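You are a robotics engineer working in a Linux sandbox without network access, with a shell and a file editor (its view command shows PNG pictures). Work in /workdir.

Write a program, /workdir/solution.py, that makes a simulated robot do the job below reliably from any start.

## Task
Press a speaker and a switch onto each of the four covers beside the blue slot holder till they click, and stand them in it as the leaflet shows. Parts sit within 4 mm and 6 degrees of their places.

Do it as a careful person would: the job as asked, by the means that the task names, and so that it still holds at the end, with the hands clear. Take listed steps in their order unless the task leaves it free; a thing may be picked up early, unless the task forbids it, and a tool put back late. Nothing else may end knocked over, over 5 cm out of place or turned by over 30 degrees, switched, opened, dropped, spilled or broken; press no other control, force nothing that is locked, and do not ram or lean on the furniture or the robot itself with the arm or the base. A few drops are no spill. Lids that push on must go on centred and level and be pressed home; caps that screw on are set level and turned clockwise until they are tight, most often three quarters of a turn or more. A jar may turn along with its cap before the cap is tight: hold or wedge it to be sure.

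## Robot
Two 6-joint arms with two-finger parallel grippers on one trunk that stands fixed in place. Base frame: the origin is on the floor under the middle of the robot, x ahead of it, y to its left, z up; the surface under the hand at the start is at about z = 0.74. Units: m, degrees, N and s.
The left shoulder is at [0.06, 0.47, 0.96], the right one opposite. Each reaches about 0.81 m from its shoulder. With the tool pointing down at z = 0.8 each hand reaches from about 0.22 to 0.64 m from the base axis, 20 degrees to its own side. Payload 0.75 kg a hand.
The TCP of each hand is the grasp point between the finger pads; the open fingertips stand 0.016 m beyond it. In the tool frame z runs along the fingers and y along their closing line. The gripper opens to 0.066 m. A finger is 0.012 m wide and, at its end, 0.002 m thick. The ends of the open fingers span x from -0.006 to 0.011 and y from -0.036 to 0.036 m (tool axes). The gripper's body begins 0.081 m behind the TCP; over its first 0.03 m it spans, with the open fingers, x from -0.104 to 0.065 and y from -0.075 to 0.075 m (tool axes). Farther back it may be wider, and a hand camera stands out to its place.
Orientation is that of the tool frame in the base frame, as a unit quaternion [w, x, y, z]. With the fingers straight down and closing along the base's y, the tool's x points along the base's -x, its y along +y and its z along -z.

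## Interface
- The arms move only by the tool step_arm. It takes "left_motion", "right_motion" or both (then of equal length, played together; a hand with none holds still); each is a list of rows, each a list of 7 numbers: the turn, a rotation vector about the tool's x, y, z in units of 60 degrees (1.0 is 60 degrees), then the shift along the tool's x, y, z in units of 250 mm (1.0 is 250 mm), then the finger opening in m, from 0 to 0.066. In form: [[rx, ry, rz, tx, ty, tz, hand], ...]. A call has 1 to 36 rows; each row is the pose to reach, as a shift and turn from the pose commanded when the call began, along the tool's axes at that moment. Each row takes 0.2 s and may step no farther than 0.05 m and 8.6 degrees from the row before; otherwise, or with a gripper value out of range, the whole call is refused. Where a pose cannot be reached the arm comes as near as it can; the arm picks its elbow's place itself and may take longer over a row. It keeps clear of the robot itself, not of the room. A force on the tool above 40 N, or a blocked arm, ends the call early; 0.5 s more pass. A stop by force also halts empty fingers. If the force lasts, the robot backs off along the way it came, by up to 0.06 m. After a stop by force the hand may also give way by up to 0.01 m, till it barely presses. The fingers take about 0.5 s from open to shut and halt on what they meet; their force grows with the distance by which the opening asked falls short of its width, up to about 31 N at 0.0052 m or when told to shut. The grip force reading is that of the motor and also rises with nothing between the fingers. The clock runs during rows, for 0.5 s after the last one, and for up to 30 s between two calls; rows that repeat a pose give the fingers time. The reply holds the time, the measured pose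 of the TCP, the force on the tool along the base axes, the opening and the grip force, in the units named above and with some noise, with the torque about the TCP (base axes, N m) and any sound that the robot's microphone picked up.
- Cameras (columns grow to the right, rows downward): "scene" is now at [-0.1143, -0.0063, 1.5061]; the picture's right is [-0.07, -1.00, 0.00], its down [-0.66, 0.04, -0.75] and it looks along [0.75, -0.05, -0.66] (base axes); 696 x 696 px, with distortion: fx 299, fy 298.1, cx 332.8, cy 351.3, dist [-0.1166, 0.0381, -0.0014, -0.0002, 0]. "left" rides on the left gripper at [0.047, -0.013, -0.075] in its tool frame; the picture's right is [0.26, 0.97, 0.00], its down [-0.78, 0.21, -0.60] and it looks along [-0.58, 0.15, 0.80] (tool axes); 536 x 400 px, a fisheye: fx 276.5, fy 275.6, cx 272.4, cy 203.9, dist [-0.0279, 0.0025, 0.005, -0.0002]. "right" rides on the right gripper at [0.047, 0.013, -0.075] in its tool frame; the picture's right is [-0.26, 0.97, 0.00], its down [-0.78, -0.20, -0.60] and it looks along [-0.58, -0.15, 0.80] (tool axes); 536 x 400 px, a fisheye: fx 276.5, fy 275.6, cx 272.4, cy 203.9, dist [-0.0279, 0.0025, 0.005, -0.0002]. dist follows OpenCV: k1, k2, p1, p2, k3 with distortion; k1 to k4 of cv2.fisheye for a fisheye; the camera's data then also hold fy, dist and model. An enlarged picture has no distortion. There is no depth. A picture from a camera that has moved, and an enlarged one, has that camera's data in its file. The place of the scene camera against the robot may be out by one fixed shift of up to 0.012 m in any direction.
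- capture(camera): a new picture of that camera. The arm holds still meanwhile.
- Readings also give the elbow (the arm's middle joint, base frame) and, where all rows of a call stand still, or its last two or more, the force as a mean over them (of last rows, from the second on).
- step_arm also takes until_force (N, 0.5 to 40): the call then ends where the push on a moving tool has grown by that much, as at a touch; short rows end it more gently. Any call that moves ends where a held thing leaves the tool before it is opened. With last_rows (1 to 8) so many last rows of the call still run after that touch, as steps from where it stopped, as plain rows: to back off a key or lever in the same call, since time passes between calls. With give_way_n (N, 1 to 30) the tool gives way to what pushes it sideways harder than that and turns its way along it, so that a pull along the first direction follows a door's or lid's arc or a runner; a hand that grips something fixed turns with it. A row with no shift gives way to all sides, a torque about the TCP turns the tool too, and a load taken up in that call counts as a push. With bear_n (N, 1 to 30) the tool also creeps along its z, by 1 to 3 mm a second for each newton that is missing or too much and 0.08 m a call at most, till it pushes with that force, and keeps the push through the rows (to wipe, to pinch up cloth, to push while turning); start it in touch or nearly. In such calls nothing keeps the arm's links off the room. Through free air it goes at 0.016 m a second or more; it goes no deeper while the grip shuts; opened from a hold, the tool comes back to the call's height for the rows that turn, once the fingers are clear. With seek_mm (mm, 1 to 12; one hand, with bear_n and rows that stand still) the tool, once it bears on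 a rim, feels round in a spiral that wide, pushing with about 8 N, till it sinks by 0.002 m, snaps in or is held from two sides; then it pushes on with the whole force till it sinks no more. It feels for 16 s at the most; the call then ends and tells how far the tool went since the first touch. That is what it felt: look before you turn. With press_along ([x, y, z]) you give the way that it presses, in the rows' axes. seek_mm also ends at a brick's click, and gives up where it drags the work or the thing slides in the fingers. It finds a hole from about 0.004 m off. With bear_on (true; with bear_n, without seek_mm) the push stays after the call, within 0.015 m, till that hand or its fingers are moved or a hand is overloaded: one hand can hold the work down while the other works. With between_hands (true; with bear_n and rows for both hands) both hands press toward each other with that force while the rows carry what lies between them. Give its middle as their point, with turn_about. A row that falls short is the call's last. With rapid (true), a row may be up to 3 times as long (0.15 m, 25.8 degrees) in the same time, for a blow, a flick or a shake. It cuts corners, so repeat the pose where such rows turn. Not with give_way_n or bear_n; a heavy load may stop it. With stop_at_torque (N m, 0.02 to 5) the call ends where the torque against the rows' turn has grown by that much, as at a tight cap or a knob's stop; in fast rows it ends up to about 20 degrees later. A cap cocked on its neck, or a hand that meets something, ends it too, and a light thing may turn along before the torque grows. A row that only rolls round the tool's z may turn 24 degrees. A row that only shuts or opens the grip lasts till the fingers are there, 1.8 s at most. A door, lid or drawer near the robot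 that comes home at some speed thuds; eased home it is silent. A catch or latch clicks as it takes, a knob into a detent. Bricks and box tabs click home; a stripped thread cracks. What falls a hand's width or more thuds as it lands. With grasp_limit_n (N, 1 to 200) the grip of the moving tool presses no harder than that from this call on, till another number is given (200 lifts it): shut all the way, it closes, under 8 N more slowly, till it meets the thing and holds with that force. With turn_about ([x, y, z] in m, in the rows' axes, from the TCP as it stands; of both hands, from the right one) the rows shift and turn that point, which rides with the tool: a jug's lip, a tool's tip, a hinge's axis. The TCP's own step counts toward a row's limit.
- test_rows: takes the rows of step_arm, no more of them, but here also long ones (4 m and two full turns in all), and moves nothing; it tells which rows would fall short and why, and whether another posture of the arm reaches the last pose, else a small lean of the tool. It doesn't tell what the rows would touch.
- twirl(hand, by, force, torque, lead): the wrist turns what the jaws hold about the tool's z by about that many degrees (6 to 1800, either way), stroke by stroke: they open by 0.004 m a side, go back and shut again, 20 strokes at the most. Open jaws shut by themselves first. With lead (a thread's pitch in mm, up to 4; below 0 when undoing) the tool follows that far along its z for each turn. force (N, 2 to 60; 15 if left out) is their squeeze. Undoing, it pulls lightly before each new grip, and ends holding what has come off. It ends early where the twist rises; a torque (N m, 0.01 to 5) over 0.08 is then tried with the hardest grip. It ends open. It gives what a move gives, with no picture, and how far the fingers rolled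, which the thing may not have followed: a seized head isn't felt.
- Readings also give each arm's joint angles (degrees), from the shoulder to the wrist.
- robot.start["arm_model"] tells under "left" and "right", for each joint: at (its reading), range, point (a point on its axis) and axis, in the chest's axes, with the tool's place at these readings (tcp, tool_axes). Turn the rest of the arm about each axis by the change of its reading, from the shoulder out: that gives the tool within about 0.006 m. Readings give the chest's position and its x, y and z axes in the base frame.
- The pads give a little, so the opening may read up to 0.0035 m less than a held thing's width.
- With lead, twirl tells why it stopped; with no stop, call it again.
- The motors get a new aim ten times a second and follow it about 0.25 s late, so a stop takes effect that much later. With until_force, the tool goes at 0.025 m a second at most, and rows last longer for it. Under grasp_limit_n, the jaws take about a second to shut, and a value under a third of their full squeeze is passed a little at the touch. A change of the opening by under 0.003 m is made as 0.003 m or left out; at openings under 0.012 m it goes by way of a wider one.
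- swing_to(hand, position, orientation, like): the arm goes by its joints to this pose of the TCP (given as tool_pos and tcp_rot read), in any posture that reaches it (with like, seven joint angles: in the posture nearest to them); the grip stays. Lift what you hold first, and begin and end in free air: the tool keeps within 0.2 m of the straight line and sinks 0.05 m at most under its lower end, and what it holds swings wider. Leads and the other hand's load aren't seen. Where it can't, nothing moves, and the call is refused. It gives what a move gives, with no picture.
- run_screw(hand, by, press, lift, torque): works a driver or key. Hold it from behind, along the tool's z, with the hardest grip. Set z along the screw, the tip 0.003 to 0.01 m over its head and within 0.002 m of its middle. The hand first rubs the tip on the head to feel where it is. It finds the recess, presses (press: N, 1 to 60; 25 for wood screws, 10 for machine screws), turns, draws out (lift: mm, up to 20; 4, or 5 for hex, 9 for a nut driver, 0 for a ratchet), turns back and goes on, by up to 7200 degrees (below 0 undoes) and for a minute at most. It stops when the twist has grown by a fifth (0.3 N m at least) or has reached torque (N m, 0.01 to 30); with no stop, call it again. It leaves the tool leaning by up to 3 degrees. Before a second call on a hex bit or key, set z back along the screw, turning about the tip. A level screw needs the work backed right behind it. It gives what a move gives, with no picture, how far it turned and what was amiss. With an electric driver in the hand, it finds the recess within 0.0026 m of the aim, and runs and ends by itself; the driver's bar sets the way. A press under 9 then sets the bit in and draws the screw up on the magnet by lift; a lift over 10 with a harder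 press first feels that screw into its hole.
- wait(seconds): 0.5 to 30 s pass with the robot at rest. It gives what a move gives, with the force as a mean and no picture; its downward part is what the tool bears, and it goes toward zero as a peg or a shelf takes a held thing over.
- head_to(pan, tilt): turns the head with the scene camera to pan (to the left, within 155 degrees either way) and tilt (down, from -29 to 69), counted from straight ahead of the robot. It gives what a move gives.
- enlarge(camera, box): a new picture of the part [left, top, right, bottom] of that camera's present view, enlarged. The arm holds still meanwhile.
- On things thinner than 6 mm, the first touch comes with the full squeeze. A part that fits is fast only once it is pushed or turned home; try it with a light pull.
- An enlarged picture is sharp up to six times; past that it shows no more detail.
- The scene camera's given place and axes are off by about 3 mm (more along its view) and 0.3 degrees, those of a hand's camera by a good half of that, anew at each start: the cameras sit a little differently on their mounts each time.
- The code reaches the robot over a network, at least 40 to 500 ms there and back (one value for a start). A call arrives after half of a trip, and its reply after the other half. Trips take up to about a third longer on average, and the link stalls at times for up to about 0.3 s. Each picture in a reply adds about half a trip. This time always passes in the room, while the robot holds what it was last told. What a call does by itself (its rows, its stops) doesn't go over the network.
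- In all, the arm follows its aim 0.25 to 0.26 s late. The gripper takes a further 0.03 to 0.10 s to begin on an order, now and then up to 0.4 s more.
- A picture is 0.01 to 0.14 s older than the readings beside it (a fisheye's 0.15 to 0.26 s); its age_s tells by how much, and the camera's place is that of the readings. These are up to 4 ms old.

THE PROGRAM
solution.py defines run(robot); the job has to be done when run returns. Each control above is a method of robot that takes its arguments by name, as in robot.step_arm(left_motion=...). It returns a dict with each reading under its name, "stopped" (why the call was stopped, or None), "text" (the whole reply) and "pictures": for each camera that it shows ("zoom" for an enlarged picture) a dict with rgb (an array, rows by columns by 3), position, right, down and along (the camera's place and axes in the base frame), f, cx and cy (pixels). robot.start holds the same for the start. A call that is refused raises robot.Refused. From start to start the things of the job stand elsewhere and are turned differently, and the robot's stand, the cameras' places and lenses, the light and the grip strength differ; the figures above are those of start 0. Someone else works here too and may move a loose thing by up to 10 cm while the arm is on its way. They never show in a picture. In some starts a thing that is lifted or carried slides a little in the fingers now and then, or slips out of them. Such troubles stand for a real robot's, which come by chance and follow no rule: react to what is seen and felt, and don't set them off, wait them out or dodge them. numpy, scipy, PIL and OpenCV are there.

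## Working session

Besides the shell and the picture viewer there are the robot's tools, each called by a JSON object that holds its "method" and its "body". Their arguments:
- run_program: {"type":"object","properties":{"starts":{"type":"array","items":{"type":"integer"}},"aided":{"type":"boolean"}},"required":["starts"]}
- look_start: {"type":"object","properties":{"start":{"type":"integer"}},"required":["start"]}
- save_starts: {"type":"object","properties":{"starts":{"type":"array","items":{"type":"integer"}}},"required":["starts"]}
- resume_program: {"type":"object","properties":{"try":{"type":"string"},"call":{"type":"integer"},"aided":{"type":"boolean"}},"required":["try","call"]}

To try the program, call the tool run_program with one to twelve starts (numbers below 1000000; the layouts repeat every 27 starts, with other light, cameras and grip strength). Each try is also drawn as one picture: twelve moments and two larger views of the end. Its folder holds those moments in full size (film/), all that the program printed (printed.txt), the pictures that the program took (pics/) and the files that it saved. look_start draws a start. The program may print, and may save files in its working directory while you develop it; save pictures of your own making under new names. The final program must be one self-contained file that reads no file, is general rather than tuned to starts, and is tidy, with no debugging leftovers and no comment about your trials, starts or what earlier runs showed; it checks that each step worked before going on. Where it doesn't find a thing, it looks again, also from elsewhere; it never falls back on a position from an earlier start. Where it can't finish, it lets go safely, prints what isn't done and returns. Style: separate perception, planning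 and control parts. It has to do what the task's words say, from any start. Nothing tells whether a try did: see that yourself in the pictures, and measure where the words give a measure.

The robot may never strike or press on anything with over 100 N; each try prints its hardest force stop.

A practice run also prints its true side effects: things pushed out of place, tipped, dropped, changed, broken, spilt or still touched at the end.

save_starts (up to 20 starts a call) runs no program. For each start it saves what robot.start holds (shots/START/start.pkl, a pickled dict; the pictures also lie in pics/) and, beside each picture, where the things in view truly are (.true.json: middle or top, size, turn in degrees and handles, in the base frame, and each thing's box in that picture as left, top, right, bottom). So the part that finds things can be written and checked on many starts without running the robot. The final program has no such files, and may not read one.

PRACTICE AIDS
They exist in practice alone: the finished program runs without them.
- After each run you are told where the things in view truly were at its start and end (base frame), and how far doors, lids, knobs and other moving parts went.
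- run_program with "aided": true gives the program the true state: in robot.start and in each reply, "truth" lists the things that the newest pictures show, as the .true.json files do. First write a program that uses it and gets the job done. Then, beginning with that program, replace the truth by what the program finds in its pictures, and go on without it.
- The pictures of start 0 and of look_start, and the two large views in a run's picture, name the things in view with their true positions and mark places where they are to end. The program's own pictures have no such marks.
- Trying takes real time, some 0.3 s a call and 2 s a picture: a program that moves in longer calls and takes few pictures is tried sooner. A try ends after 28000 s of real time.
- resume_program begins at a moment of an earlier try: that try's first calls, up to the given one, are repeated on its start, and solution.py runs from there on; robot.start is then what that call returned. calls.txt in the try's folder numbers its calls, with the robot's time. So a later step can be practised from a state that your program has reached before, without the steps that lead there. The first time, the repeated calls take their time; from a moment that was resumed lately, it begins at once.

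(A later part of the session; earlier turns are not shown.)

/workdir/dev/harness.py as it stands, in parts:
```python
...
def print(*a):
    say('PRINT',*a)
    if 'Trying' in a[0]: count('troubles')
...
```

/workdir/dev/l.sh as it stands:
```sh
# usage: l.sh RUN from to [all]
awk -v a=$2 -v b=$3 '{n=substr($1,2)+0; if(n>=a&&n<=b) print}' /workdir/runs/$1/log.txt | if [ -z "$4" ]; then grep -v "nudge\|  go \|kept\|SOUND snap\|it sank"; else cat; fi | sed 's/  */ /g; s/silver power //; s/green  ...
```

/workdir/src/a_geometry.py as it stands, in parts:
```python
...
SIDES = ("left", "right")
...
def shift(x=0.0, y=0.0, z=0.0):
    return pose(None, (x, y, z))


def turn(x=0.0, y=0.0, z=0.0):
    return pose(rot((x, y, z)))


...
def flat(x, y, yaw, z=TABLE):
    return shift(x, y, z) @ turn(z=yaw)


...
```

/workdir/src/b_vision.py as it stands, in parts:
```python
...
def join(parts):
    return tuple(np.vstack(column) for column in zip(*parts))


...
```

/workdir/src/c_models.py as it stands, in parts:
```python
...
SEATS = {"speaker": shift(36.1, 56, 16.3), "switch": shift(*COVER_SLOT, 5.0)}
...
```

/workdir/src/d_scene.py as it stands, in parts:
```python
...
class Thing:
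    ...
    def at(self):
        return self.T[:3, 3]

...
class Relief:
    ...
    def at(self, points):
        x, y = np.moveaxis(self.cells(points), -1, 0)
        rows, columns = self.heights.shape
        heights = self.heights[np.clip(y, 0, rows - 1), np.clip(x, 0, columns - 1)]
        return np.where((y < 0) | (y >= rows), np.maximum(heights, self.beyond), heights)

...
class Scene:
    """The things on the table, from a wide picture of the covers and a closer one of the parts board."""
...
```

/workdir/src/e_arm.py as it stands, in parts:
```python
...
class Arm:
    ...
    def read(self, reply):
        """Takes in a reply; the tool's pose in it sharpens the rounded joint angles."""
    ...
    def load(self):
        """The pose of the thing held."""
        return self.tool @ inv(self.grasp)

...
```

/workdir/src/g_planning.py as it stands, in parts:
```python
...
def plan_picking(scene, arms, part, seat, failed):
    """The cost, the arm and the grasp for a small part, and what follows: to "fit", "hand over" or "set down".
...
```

```bash
cd /workdir && sh dev/l.sh 035_start6 72 81 all | cut -c1-130;  sh dev/l.sh 035_start1 62 71 all | cut -c1-130; grep -A22 "time: 164.6" runs/035_start1/log.txt | cut -c1-300; sh dev/l.sh 035_start1 79 82 all
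```

```text
[72 143s] TRUE switch [315. 70. 743.] -87.00 90 [0.74, 0.747]
[72 143s] find 70 72 0.78 437 [ 4.3 -6.2 -10.74] z [-0.09 1. 0. ] y [-1. -0.09 0.01] knob 2.73
[72 143s] settle 2.7 [-0.3 0.9 0. 0. 0. 0.1]
[72 143s] FIND_KNOB switch<[315.1 63.5 743.5] 166> 2.73
[72 143s] EXAMINE -> True cpu 12.3
[72 143s] plan_picking -> (4.53 left G(w26.8 o35 t90 c0.6) hand over) cpu 0.8
[72 143s] DRAG switch<[254.7 94.8 743.5] -50> left <[19.1 -0.1 6.3] 179> [15.6 15.6 0. ]
[73 152s] go left [261. 97. 808.] err [ 0.4 -0.3 1.1] [ 0.1 0.2 -0.2] q [ 63. 28. 101. -5. 52. 77.]
[74 152s] TRUE switch [258. 100. 743.] 21.00 90 [0.74, 0.747]
[74 152s] fit 74 switch 0.66 224 off [-2.3 -0.7 0.4 -0.1 0. -0.9] tilt 90
[75 156s] go left [261. 98. 765.] err [-0.5 -0.7 1.5] [ 0.1 -0.1 -0.1] q [ 63. 33. 103. -5. 44. 78.]
[76 157s] nudge left [ 0.5 0.7 -2.2] left [0.3 0.1 0.1] F [ 0. -0.7 2.5]
[77 158s] nudge left [ 0.3 0.1 -2.2] left [ 0.6 -0.2 0.2] F [ 0.1 -1.4 2.7]
[78 159s] nudge left [ 0.6 -0.2 -2.2] left [ 0.5 -0.6 -1. ] F [-1.9 1.6 7.5]
[80 163s] go left [275. 115. 804.] err [ 0.6 -1.1 0. ] [-0.1 -0. 0. ] q [ 60. 27. 104. -5. 48. 74.]
[80 163s] EXAMINE switch<[270.5 111.2 741.2] 102>
[81 166s] go left [272. 111. 794.] err [ 1.5 -1.8 1.2] [-0.3 -0.3 0.3] q [ 61. 29. 103. -6. 48. 18.]
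[62 126s] go left [335. 142. 814.] err [ 1.1 -1.1 2.4] [-0.3 -0.2 -0.1] q [ 50. 27. 100. -1. 53. 84.]
[63 126s] TRUE switch [332. 141. 747.] -150.00 138 [0.739, 0.755]
[63 126s] fit 63 switch 0.72 231 off [-1.1 -0.1 1.7 0.2 0. 0.6] tilt 138
[64 129s] go left [334. 142. 772.] err [0.4 1.1 1.5] [0.3 0.1 0.2] q [ 50. 32. 102. -1. 46. 84.]
[65 130s] nudge left [-0.4 -1.1 -2.2] left [ 1.2 -0.9 2.5] F [-0.2 1.4 2.4]
[66 131s] nudge left [ 1.2 -0.9 -2.2] left [ 0.4 -0.1 -0.9] F [ 0.5 -0.5 3.4]
[67 132s] nudge left [ 0.4 -0.1 -2.2] left [-0.5 0.1 -1.6] F [ 0.8 -0.9 4. ]
[68 133s] nudge left [-0.5 0.1 -1.9] left [-0.1 0.6 -0.6] F [0. 0.5 7.1]
[70 137s] go left [312. 143. 812.] err [ 0.5 -1.5 1.5] [-0.2 -0.2 -0.1] q [ 52. 25. 104. -1. 50. 86.]
[70 137s] EXAMINE switch<[311.1 140.7 746.9] -150>
[71 139s] go left [314. 140. 799.] err [-0.3 0. 0.1] [-0. 0.1 -0. ] q [ 52. 28. 104. -1. 49. 23.]
[80 165s] time: 164.6
left_tool_pos: [0.2435, 0.1008, 0.8113]
left_tcp_rot: [0.262, -0.018, 0.965, -0.004]
left_ft_force: [0.5, -2.1, 2.2]
left_moment: [-0.11, 0.08, -0.03]
left_opening: 0.0504
left_grip_force: 0.0
left_joint angles: [77.4, 24.6, 0.0, 113.7, -45.1, 44.2, 113.4]
left_elbow: [0.0992, 0.2949, 1.208]
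right_tool_pos: [0.3278, -0.47, 0.965]
right_tcp_rot: [0.003, 0.002, 1.0, -0.001]
right_ft_force: [0.6, -0.3, 0.4]
right_moment: [-0.01, -0.01, -0.01]
right_opening: 0.066
right_grip_force: 0.0
right_joint angles: [0.1, -14.3, 0.0, 123.9, -0.2, 70.0, 0.3]
right_elbow: [0.044, -0.47, 1.2648]
left joints allow a turn about the tool's z of: [20.0, -20.0]
chest position: [0.0001, -0.0, 0.96]
chest axes: [[1.0, 0.0, 0.0], [0.0, 1.0, 0.0], [0.0, 0.0, 1.0]]
head pan, tilt: [0.0, 52.0]
[81 167s]   go left [330. 100. 830.] err [ 0.2  1.2 -0.1] [-0.2  0.   0.2] q [ 65.  26. 106. -43.  43.  98.]
[81 167s] END cpu 51.71
[79 163s] go left [330. 100. 830.] err [-0.2 -0.8 2. ] [-0.1 -0.1 0.1] q [ 65. 26. 106. -43. 44. 98.]
[80 165s] go left [240. 100. 810.] err [ 0.3 -1.2 0.4] [-0.5 0.2 -0.2] q [ 77. 25. 114. -45. 44. 113.]
[80 165s] time: 164.6
[81 167s] go left [330. 100. 830.] err [ 0.2 1.2 -0.1] [-0.2 0. 0.2] q [ 65. 26. 106. -43. 43. 98.]
[81 167s] END cpu 51.71
```

```bash
cd /workdir && cat dev/t15.py | head -20; cat > dev/fake.py <<'E'
exec(open('/workdir/dev/lib.py').read())
class FakeRobot:
    def __init__(s,n): s.start=pickle.load(open('/workdir/shots/%d/start.pkl'%n,'rb'))
def things(n): return json.load(open('/workdir/shots/%d/pics/000_scene.true.json'%n))['things']
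def fake(n):
    R=FakeRobot(n); arms=[Arm(R,s) for s in SIDES]; t=things(n); sc=Scene.__new__(Scene)
    C=lambda x:np.array(x['centre'])*1000
    tray=[x for x in t if 'tray' in x['name']][0]; dx,dy=C(tray)[:2]-(415,305)
    H=flat(552+dx,109.5+dy,-90); sc.fixed=[Thing('holder',H)]; sc.origin=H[:2,3]+(-70-310,-150-450)
    X,Y=np.meshgrid(np.arange(620)+sc.origin[0],np.arange(900)+sc.origin[1]); sc.table=X>290+dx-10
    s=np.array(tray['size'])*500; sc.clutter=np.float32(25*((abs(X-C(tray)[0])<s[1]+2)&(abs(Y-C(tray)[1])<s[0]+2)))
    sc.covers=[Thing('cover',flat(*C(x)[:2],x['yaw'])) for x in t if 'cover' in x['name']]
    sc.boards=[Thing('board',flat(*C(x)[:2],x['yaw'])) for x in t if 'parts board' in x['name']]
    sc.speakers=[Thing('speaker',flat(*C(x)[:2],x['yaw'],753)) for x in t if 'speaker' in x['name']]
    sw=[x for x in t if 'switch' in x['name']]; sc.switches=[Thing('glint',shift(*C(x))) for x in sw]
    return arms,sc,sw
E
cat > dev/t24.py <<'E'
exec(open('/workdir/dev/fake.py').read())
for n in range(20):
    try: arms,sc,sw=fake(n)
    except Exception as e: print(n,'skip',e); continue
    out=[]; seat=flat(365,25,90)@SEATS['switch']
    for x,g in zip(sw,sc.switches):
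        c=g.at.copy()
        if x['tilt']==0: Ts=[flat(*c[:2],x['yaw'],754)]
        elif abs(x['tilt']-90)<3: Ts=[shift(*c[:2],c[2]+0.4)@turn(z=x['yaw']+a)@turn(y=90)@shift(z=-3) for a in (0,180)]
        else: out.append('lean%d'%x['tilt']); continue
        r=[]
        for T in Ts:
            g.kind,g.T='switch',T; p=plan_picking(sc,arms,g,seat,[]); r.append('%.0f%s'%(p[0],p[3][0]) if p else 'NONE')
        g.kind,g.T='glint',shift(*c); out.append(('up:' if x['tilt']==0 else '')+'/'.join(r))
    print(n,*out)
E
python3 dev/t24.py
```

```text
exec(open('dev/lib.py').read())
class Rob: pass
def arms_of(s):
    r=Rob(); r.start=pickle.load(open('shots/%d/start.pkl'%s,'rb')); return [Arm(r,x) for x in SIDES]
class TrueScene(Scene):
    def __init__(self,s):
        th=json.load(open('shots/%d/pics/000_scene.true.json'%s))['things']; g=lambda n:[(1000*np.array(t['centre']),t) for t in th if n in t['name']]
        tr=g('tray')[0][0]; H=flat(tr[0]+137,tr[1]-195.5,-90); self.H=H
        self.fixed=[Thing('holder',H)]; self.covers=[Thing('cover',flat(*p[:2],t['yaw'])) for p,t in g('cover')]
        self.boards=[Thing('board',flat(*p[:2],t['yaw'])) for p,t in g('parts board')]
        self.speakers=[Thing('speaker',flat(*p[:2],t['yaw'],p[2]-3)) for p,t in g('speaker')]; self.switches=[Thing('glint',shift(*p)) for p,t in g('switch')]
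        self.origin=H[:2,3]+(-380,-600); self.table=np.zeros((900,620),bool); self.table[:,100:]=True
        self.clutter=np.zeros((900,620),np.float32); c=np.int32(tr[:2]-self.origin); self.clutter[c[1]-90:c[1]+90,c[0]-90:c[0]+100]=25; self.clutter[:,608:]=300; self.clutter[:75,300:]=25
if __name__=='__main__' and len(sys.argv)>1:
  arms=arms_of(0); a=arms[1]; q=np.array([20,30,70,-40,50,100.]); print(a.chain.posture(a.chain.forward(q)),arms[0].chain.posture(arms[0].chain.forward(q)))
  for s in map(int,sys.argv[1:]):
    sc=TrueScene(s); out=[]; t=time.time(); k=0; n=0
    while k<4 and n<12:
        n+=1; stand=sc.H@STANDS[k]; miss=['speaker','switch']
        try: what,c,*r=plan_next_cover(sc,arms,sc.covers,stand,miss)
0 9s/9s 4h/9s 2h/9s up:0f
1 lean138 9s/6h 2h/2h up:0f
2 10s/10s up:0f 2h/9s 11h/12s
3 15s/11s 9s/9s 9s/9s 9s/9s
4 10s/11s 12s/12s 3h/3h 5h/5h
5 up:0f 9s/9s lean134 4h/3h
6 16s/11s 10s/9s lean126 9s/9s
7 9s/9s 11s/11s 10s/10s 12s/NONE
8 lean86 lean127 lean72 3h/9s
9 lean67 up:0f 3h/2h up:1f
10 10s/9s lean137 10s/10s 9s/9s
11 lean102 9s/3h up:0f lean121
12 9s/9s up:0f 9s/3h up:0f
13 lean79 4h/4h up:0f up:0f
14 up:0f lean133 2h/5h up:0f
15 9s/9s 9s/9s 2h/2h up:0f
16 12s/10s 3h/3h 2h/4h 10s/3h
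17 up:0f lean124 9s/2h 2h/1h
18 12s/12s 9s/9s 4h/4h 2h/3h
19 lean69 10s/10s up:0f 11s/11s
```

```bash
cd /workdir && wc -l src/*.py && cat src/h_task.py
```

```text
   200 src/a_geometry.py
   322 src/b_vision.py
   205 src/c_models.py
   253 src/d_finding.py
   172 src/d_scene.py
   283 src/e_arm.py
    69 src/f_calibration.py
   412 src/g_planning.py
   467 src/h_task.py
  2383 total
# ======================================================================================
# The job: each step looks, moves, and checks that it worked.
# ======================================================================================

PARTS = ("speaker", "switch")


class Job:
    def __init__(self, robot):
        self.left, self.right = self.arms = [Arm(robot, side) for side in SIDES]
        self.head, self.finder = Head(robot), SwitchFinder()
        self.holder = self.holder_from_head = self.scene = None
        self.calibrated, self.stand_error = False, 0.0
        self.standing, self.fitted = 0, []
        self.failed_grasps, self.failed_places = [], []

    # ---- getting about

    def go(self, arm, goal, pace=50):
        """By a free route to a posture or a pose of the tool."""
        q = goal if goal.ndim == 1 else arm.posture(goal)
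        if q is None:
            raise Trouble(f"the {arm.side} arm cannot reach {goal[:3, 3].round()}")
        arm.travel(Workspace(self.scene, self.left.held, self.right.held).route(arm, q), pace)

    def park(self, *arms):
        for arm in arms:
            if not arm.parked:
                self.go(arm, REST)
                arm.swing(REST)

    def other(self, arm):
        return self.left if arm is self.right else self.right

    def survey(self):
        self.park(*self.arms)
        wide = self.head.look(apply(self.holder, (240, -60, 0)), 700)
        close = self.head.look(apply(self.holder, (0, -180, 0)), 420)
        self.scene = Scene(wide, close, self.holder, self.standing)

    def search(self, wanted):
        """The things that `wanted` lists; where the head has seen none, the hands' cameras look over the table."""
        for arm, x, y in ((self.left, 0, -180), (self.right, 170, -170), (self.right, 330, -130),
                          (self.right, 200, 50), (self.left, -150, -160)):
            point = apply(self.holder, (x, y, 0))
            q = None if wanted() else plan_far_look(arm, point, 0, 15)
            if q is not None:
                self.park(self.other(arm))
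                arm.asked_opening = OPEN
                self.go(arm, q)
                self.scene.add_view(arm.look(point, 400), point)
        return wanted()

    # ---- preparing

    def prepare(self):
        for arm in self.arms:
            for q in ((10, 5, 90, 0, 25, 0), (25, -5, 85, 0, 25, 0), (0, 10, 90, 0, 45, 0)):
                arm.swing(np.array(q, float))
                arm.grip(44)
                if calibrate_mount(arm):
                    break
            arm.swing(REST)
        for point, span in (((530, 130, TABLE), 420), ((530, 130, TABLE), 650), ((530, 0, TABLE), 900)):
            view = self.head.look(point, span)
            fit = find_holder(view)
            if fit:
                self.holder = levelled(fit.T, view.eye)
                break
        else:
            raise Trouble("the slot holder is not to be seen")
        self.survey()
        self.calibrate()

    def calibrate(self):
        """Lets each hand's camera look at the holder and at covers from several sides."""
        marks = [self.holder] + [cover.T for cover in self.scene.covers]
        if len(marks) < 2:
            raise Trouble("no cover is to be seen")
        calibration = Calibration(self.arms, marks)
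        for arm in self.arms:
            covers = 3 * sorted(range(1, len(marks)), key=lambda k: np.linalg.norm(marks[k][:3, 3] - arm.shoulder))
            second, third = (0, covers[1]) if arm is self.left else covers[1:3]
            arm.asked_opening = OPEN
            for mark, roll, lean in ((covers[0], 0, 15), (covers[0], 70, 15), (second, 60, 20), (second, 0, 0),
                                     (second, -70, 20), (third, 0, 40)):
                point = calibration.marks[mark][:3, 3]
                q = plan_far_look(arm, point, roll, lean)
                if q is not None:
                    self.go(arm, q)
                    calibration.sight(arm, arm.look(point, 290), mark)
            self.park(arm)
            if calibration.count(arm) < 3:
                raise Trouble(f"the {arm.side} hand's camera does not find the covers")
        self.head.shift, self.holder_from_head = calibration.scene_shift, calibration.scene_shift @ self.holder
        self.holder, self.calibrated = calibration.marks[0], True

    # ---- taking and leaving things

    def take(self, arm, thing, grasp, limit):
        """Grips a thing that the hand has come to, and lifts it."""
        arm.grip(0, limit)
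        if abs(arm.opening - grasp.width) > 2.5:
            arm.let_go(grasp.opening)
            arm.move(arm.tool @ shift(z=-30))
            raise Trouble(f"the {arm.side} hand missed a {thing.kind}")
        arm.held, arm.grasp = thing, grasp.T
        arm.move(shift(z=HOVER) @ arm.tool, pace=25)

    def lay(self, arm, T, opening):
        """Lays the thing held down at a pose on the table."""
        thing = arm.held
        self.go(arm, shift(z=HOVER) @ T @ arm.grasp, 35)
        arm.approach(T @ arm.grasp, 5, 0.8, inv(arm.grasp)[:3, 3], -UP)
        thing.T = T
        arm.let_go(opening)
        arm.move(shift(z=HOVER) @ arm.tool)

    def drag(self, thing, arm, touch, by):
        """Draws a cover or a switch over the table with the fingertips on its top."""
        self.park(self.other(arm))
        arm.asked_opening = DRAG_OPENINGS[thing.kind]
        self.go(arm, shift(z=HOVER) @ thing.T @ touch)
        if thing.kind == "cover":
            self.see_cover(arm, thing)
        else:
            self.see_part(arm, thing, 2.5, 8)
        arm.approach(shift(z=-2) @ thing.T @ touch, 7, 0.7, way=-UP)
        arm.drag(shift(*by) @ thing.T @ touch, 8 if thing.kind == "cover" else 4)
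        thing.T = shift(*by) @ thing.T
        arm.move(shift(z=HOVER) @ arm.tool)

    def see_load(self, arm):
        """Looks how the thing lies in the fingers, where it may have slid."""
        kind, T = arm.held.kind, arm.load
        if arm.opening < 3:
            raise Trouble(f"the {arm.side} hand lost a {kind}")
        axis, centre = arm.grasp[:3, 1], apply(arm.grasp, TIP - (0, 0, 3))
        if kind == "cover":
            fit = fit_raised_cover(arm.look(apply(T, (0, 10, 0)), 260), T, self.fitted, axis, centre)
        elif kind == "speaker":
            fit = fit_speaker(arm.look(T[:3, 3], 48), T, (1.5, 1.5, 0.4, 2, 2, 8), 5)
        else:
            room, axes = ((0.7, 1.5, 1.5, 4, 1.5, 1.5), [axis]) if arm.opening < 9 else ((1.5,) * 3 + (4,) * 3, ALL_AXES)
            fit = fit_switch(arm.look(apply(T, SWITCH_MIDDLE), 50), T, room, 7, axes, 24)
        if fit:
            arm.grasp = inv(fit.T) @ arm.tool
        return fit is not None

    # ---- covers

    def see_cover(self, arm, cover):
        for span, reach in ((240, 14), (330, 45)):
            fit = fit_cover(arm.look(cover.at, span), cover.T, slack(3, 1.5, 1.2, 0.3), reach)
            if fit:
                cover.T = flat(*fit.T[:2, 3], yaw_of(fit.T), fit.T[2, 3])
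                return
        raise Trouble("a cover is not where it was")

    def take_cover(self, arm, cover, grasp):
        self.park(self.other(arm))
        arm.asked_opening = grasp.opening
        self.go(arm, shift(z=HOVER + 20) @ cover.T @ grasp.T)
        self.see_cover(arm, cover)
        arm.approach(cover.T @ grasp.T, 4, 0.8, way=-UP)
        self.take(arm, cover, grasp, 200)
        self.see_load(arm)

    def carry_cover(self, cover, target, arm, grasp):
        self.take_cover(arm, cover, grasp)
        self.lay(arm, target, grasp.opening)
        self.see_cover(arm, cover)

    def bring_cover(self):
        """Gives the cover to work on once it lies in reach of both hands, and None while there is more to do."""
        covers = self.search(lambda: self.scene.claim(self.fitted))
        if not covers:
            raise Trouble("the next cover is not to be seen")
        missing = [kind for kind in PARTS if kind not in self.fitted]
        what, thing, *how = plan_next_cover(self.scene, self.arms, covers, self.next_stand, missing)
        if what == "drag":
            self.drag(thing, *how)
        elif what == "clear":
            self.pick_part([thing], None, how)
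        elif how[1]:
            self.carry_cover(thing, *how)
        return thing if what == "bring" else None

    @property
    def next_stand(self):
        return self.holder @ STANDS[self.standing]

    def stand_cover(self, cover):
        arm, aimed = self.left, self.next_stand @ shift(x=-self.stand_error)
        plan = plan_standing(Workspace(self.scene, cover), arm, cover.T, aimed)
        if plan is None:
            raise Trouble("the cover has left the reach of the left hand")
        grasp = plan[1]
        self.take_cover(arm, cover, grasp)
        self.go(arm, entry(aimed, arm.grasp)[0], 30)
        for _ in range(3):
            self.see_load(arm)
            if self.lower_into(arm, aimed):
                break
            arm.move(*entry(aimed, arm.grasp)[3::-1], pace=15)
        else:
            raise Trouble("the cover does not go into its slot")
        arm.let_go(grasp.opening)
        cover.T = aimed
        arm.move(arm.tool @ shift(z=-60), pace=20)
        near = self.see_standing(arm, cover)
        error = self.measure_standing()
        if error is None and not near:
            raise Trouble("the cover does not stand in its slot")
        if error is not None:
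            self.stand_error += error
            if abs(error) > 2.2:
                self.slide_standing(arm, cover, grasp, -error)
        self.standing, self.fitted = self.standing + 1, []

    def lower_into(self, arm, stand):
        """Tells whether the cover held has gone down to the slot's floor."""
        foot, up, sag = apply(inv(arm.grasp), COVER_FOOT), stand[:3, 1], 0.0
        for T in entry(stand, arm.grasp)[1:]:
            arm.move(shift(*sag * up) @ T, pace=12)
            high = (apply(arm.tool, foot) - apply(T, foot)) @ up
            if high > 7:
                return False
            sag = np.clip(sag - 0.7 * high, -2, 5)
        arm.creep(apply(stand, COVER_FOOT - (0, 3, 0)), -up, 1.0, foot)
        return True

    def see_standing(self, arm, cover):
        fit = fit_raised_cover(arm.look(apply(cover.T, (0, -10, 0)), 300), cover.T, PARTS, (1, 0, 0), COVER_FOOT)
        if fit and alike(fit.T, cover.T, (12, 9)):
            cover.T = fit.T
            return True
        return False

    def measure_standing(self):
        """How far along its slot the newest cover stands from the middle; None where its parts don't show there."""
        self.park(self.left)
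        T = self.holder_from_head @ STANDS[self.standing] @ SETTLING
        fit = fit_seated_parts(self.head.look(apply(T, (40, 25, 10)), 170), T)
        return fit and apply(inv(T), apply(fit.T, (40, 25, 0)))[0] - 40

    def slide_standing(self, arm, cover, grasp, by):
        """Moves a standing cover along its slot."""
        self.go(arm, cover.T @ grasp.T @ shift(z=-60))
        if self.see_standing(arm, cover):
            arm.approach(cover.T @ grasp.T, 5, 0.8)
            arm.grip(0)
            T, up = shift(*by * cover.T[:3, 0]) @ arm.tool, cover.T[:3, 1]
            arm.move(shift(*6 * up) @ arm.tool, shift(*6 * up) @ T, pace=10)
            arm.creep(apply(T, TIP), -up, 0.6)
            arm.let_go(grasp.opening)
            arm.move(arm.tool @ shift(z=-60), pace=20)

    # ---- speakers and switches

    def examine(self, glint):
        """Looks from two sides how a switch lies; tells whether it is one."""
        arm = min(self.arms, key=lambda arm: np.linalg.norm(glint.at - arm.shoulder) - 120 * arm.sign)
        self.park(self.other(arm))
        arm.asked_opening = 50
        for rolls in ((20, -50), (-20, 55)):
            views = []
            for roll in rolls:
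                self.go(arm, plan_close_look(Workspace(self.scene), arm, glint.at, roll))
                views.append(arm.look(glint.at, 64))
            fit = self.finder.find(views, glint.at, 9)
            if fit.share > 0.5 and fit.hits > 120:
                glint.kind, glint.T = "switch", fit.T
                self.scene.settle(glint, views)
                self.find_knob(glint, knob_shows(views, fit.T))
                return True
        return False

    def find_knob(self, part, evidence):
        """Turns a switch's pose the right way round, looking under it where the knob hasn't shown."""
        if abs(evidence) < 0.4:
            looks = [(cost + 3 * arm.parked, arm, q) for arm in self.arms
                     for cost, q in plan_side_looks(Workspace(self.scene), arm, part.T)]
            for _, arm, q in sorted(looks, key=lambda look: look[0])[:3]:
                self.park(self.other(arm))
                arm.asked_opening = 50
                self.go(arm, q)
                view = arm.look(apply(part.T, SWITCH_MIDDLE), 50)
                fit = fit_switch(view, part.T, (2, 2, 2, 3, 3, 3), 8, ALL_AXES, 4)
                evidence += knob_shows([view], fit.T) if fit else 0
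                if abs(evidence) > 0.4:
                    break
        if evidence < 0:
            part.T = part.T @ turn(z=180)

    def see_part(self, arm, part, room, reach):
        if part.kind == "speaker":
            fit = fit_speaker(arm.look(part.at, 28 + 2 * reach + 12), part.T, slack(room, 6, room / 2, 0.5), reach)
        else:
            view = arm.look(apply(part.T, SWITCH_MIDDLE), 40 + 2 * reach)
            view.screens += self.other(arm).fingers
            fit = fit_switch(view, part.T, (room, room, room, 3, 3, 3), reach, ALL_AXES, 4)
        if fit is None:
            raise Trouble(f"a {part.kind} is not where it was")
        part.T = fit.T

    def come_to(self, arm, part, grasp):
        """Brings the open fingers round a small part, looking at it on the way."""
        arm.asked_opening = grasp.opening
        self.go(arm, part.T @ grasp.T @ shift(z=-35))
        self.see_part(arm, part, 2.5, 12 if part.kind == "speaker" else 8)
        arm.move(part.T @ grasp.T @ shift(z=-11), pace=20)
        self.see_part(arm, part, 1.2, 3)
        arm.approach(part.T @ grasp.T, 5, 0.5)

    def choose_part(self, parts, seat):
        """The easiest of the parts, with the plan for picking it, or for drawing it free first."""
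        def bother(part):
            troubles = sum(np.linalg.norm(part.at - place) < 20 for place in self.failed_places)
            return 30 * troubles + np.linalg.norm(part.at - (350, 60, TABLE)) / 10

        options = []
        for part in sorted(parts, key=bother):
            if part.kind == "glint" and not self.examine(part):
                self.failed_places.append(part.at)
                continue
            plans = [plan_picking(self.scene, self.arms, part, seat, self.failed_grasps)]
            if part.kind == "switch" and seat is not None:
                plans.append(plan_freeing(self.scene, self.arms, part, self.failed_grasps))
            options += [(*plan, part) for plan in plans if plan]
            if options and cheapest(options)[0] < 7:
                break
        if not options:
            raise Trouble("no part can be picked")
        return cheapest(options)[1:]

    def pick_part(self, parts, seat, keep_free=()):
        """Gives the arm that holds one of the parts ready for the seat; None if one was only laid better."""
        arm, grasp, then, part = self.choose_part(parts, seat)
        if not isinstance(grasp, Grasp):
            self.failed_grasps.append(part.T @ grasp)
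            self.drag(part, arm, grasp, then)
            return None
        self.park(self.other(arm))
        self.failed_places.append(part.at)
        self.failed_grasps.append(part.T @ grasp.T)
        self.come_to(arm, part, grasp)
        self.take(arm, part, grasp, 15)
        if then == "fit":
            return arm
        self.see_load(arm)
        plan = then == "hand over" and plan_handover(Workspace(self.scene, part), arm, self.other(arm), arm.grasp, seat)
        if plan:
            return self.hand_over(arm, *plan[1:])
        self.set_down(arm, keep_free)
        return None

    def set_down(self, arm, keep_free=()):
        plan = plan_setting_down(self.scene, self.arms, arm, keep_free)
        if plan is None:
            raise Trouble(f"there is no room to lay the {arm.held.kind} down")
        self.lay(arm, plan[1], arm.opening + 9)

    def hand_over(self, giver, T, grasp):
        taker, part = self.other(giver), giver.held
        self.go(giver, T @ giver.grasp, 35)
        if not self.see_load(giver):
            raise Trouble("the switch is not to be seen in the fingers")
        part.T = giver.load
        self.come_to(taker, part, grasp)
        taker.grip(0, 200)
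        if abs(taker.opening - grasp.width) > 2.5:
            taker.let_go(grasp.opening)
            taker.move(taker.tool @ shift(z=-HOVER))
            raise Trouble("the second hand missed the switch")
        giver.let_go(38)
        taker.held, taker.grasp = part, grasp.T
        giver.move(giver.tool @ shift(z=-HOVER), pace=20)
        self.park(giver)
        return taker

    def fit_part(self, cover, kind):
        arm = self.pick_part(self.search(lambda: self.scene.parts(kind)), cover.T @ SEATS[kind])
        if arm is None:
            return False
        part = arm.held
        for _ in range(4):
            self.go(arm, plan_hover(arm, cover.T @ SEATS[kind] @ arm.grasp, cover.at), 35)
            self.see_load(arm)
            self.see_cover(arm, cover)
            T, arm.snapped = cover.T @ SEATS[kind] @ arm.grasp, False
            arm.move(shift(z=25) @ T, pace=25)
            arm.approach(shift(z=4.5) @ T, 5, 0.4, inv(arm.grasp)[:3, 3], -UP)
            if arm.press_home(20, 3):
                break
            arm.move(shift(z=25) @ arm.tool, pace=15)
            arm.swing(arm.q)
        else:
            raise Trouble(f"the {kind} does not snap in")
        self.fitted.append(kind)
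        self.scene.parts(kind).remove(part)
        arm.let_go(arm.opening + 12)
        arm.move(shift(z=HOVER) @ arm.tool, pace=25)
        arm.swing(arm.q)
        return True

    # ---- the whole

    def advance(self):
        self.survey()
        cover = self.bring_cover()
        if cover and all(self.fit_part(cover, kind) for kind in PARTS if kind not in self.fitted):
            self.stand_cover(cover)

    def recover(self):
        """After a trouble: brings the hands back to rest, and lays down what they hold."""
        for arm in sorted(self.arms, key=lambda arm: arm.held is not None):
            if arm.held and arm.opening > 3:
                self.unload(arm)
            elif not arm.parked and self.scene:
                arm.let_go(max(arm.opening, min(arm.opening + 12, 40)))
                with contextlib.suppress(Trouble):
                    arm.move(arm.tool @ shift(z=-35), pace=20)
                arm.swing(arm.q)
            if self.scene:
                self.park(arm)

    def unload(self, arm):
        if arm.held.kind == "cover":
            self.lay(arm, arm.held.T, COVER_GRASPS[0].opening)
        else:
            arm.move(shift(z=20) @ arm.tool, pace=20)
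            arm.swing(arm.q)
            self.see_load(arm)
            self.set_down(arm)

    def work(self):
        """Goes on, through a limited number of troubles, until all covers stand."""
        troubles, steps, troubled = 0, 0, False
        while self.standing < len(STANDS) and troubles < 14 and steps < 40:
            try:
                if troubled:
                    self.recover()
                troubled = False
                if not self.calibrated:
                    self.prepare()
                steps += 1
                self.advance()
            except Trouble as trouble:
                troubles, troubled = troubles + 1, True
                print(f"Trying again: {trouble}.")

    def finish(self):
        for _ in range(2):
            with contextlib.suppress(Trouble):
                self.recover()
        if self.standing < len(STANDS):
            fitted = " and ".join(self.fitted) or "no part"
            print(f"Not done: {self.standing} of {len(STANDS)} covers stand in the holder; the next has {fitted} on it.")
        else:
            print("Done: all covers stand in the holder, each with its speaker and switch.")


def run(robot):
    job = Job(robot)
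    job.work()
    job.finish()
```

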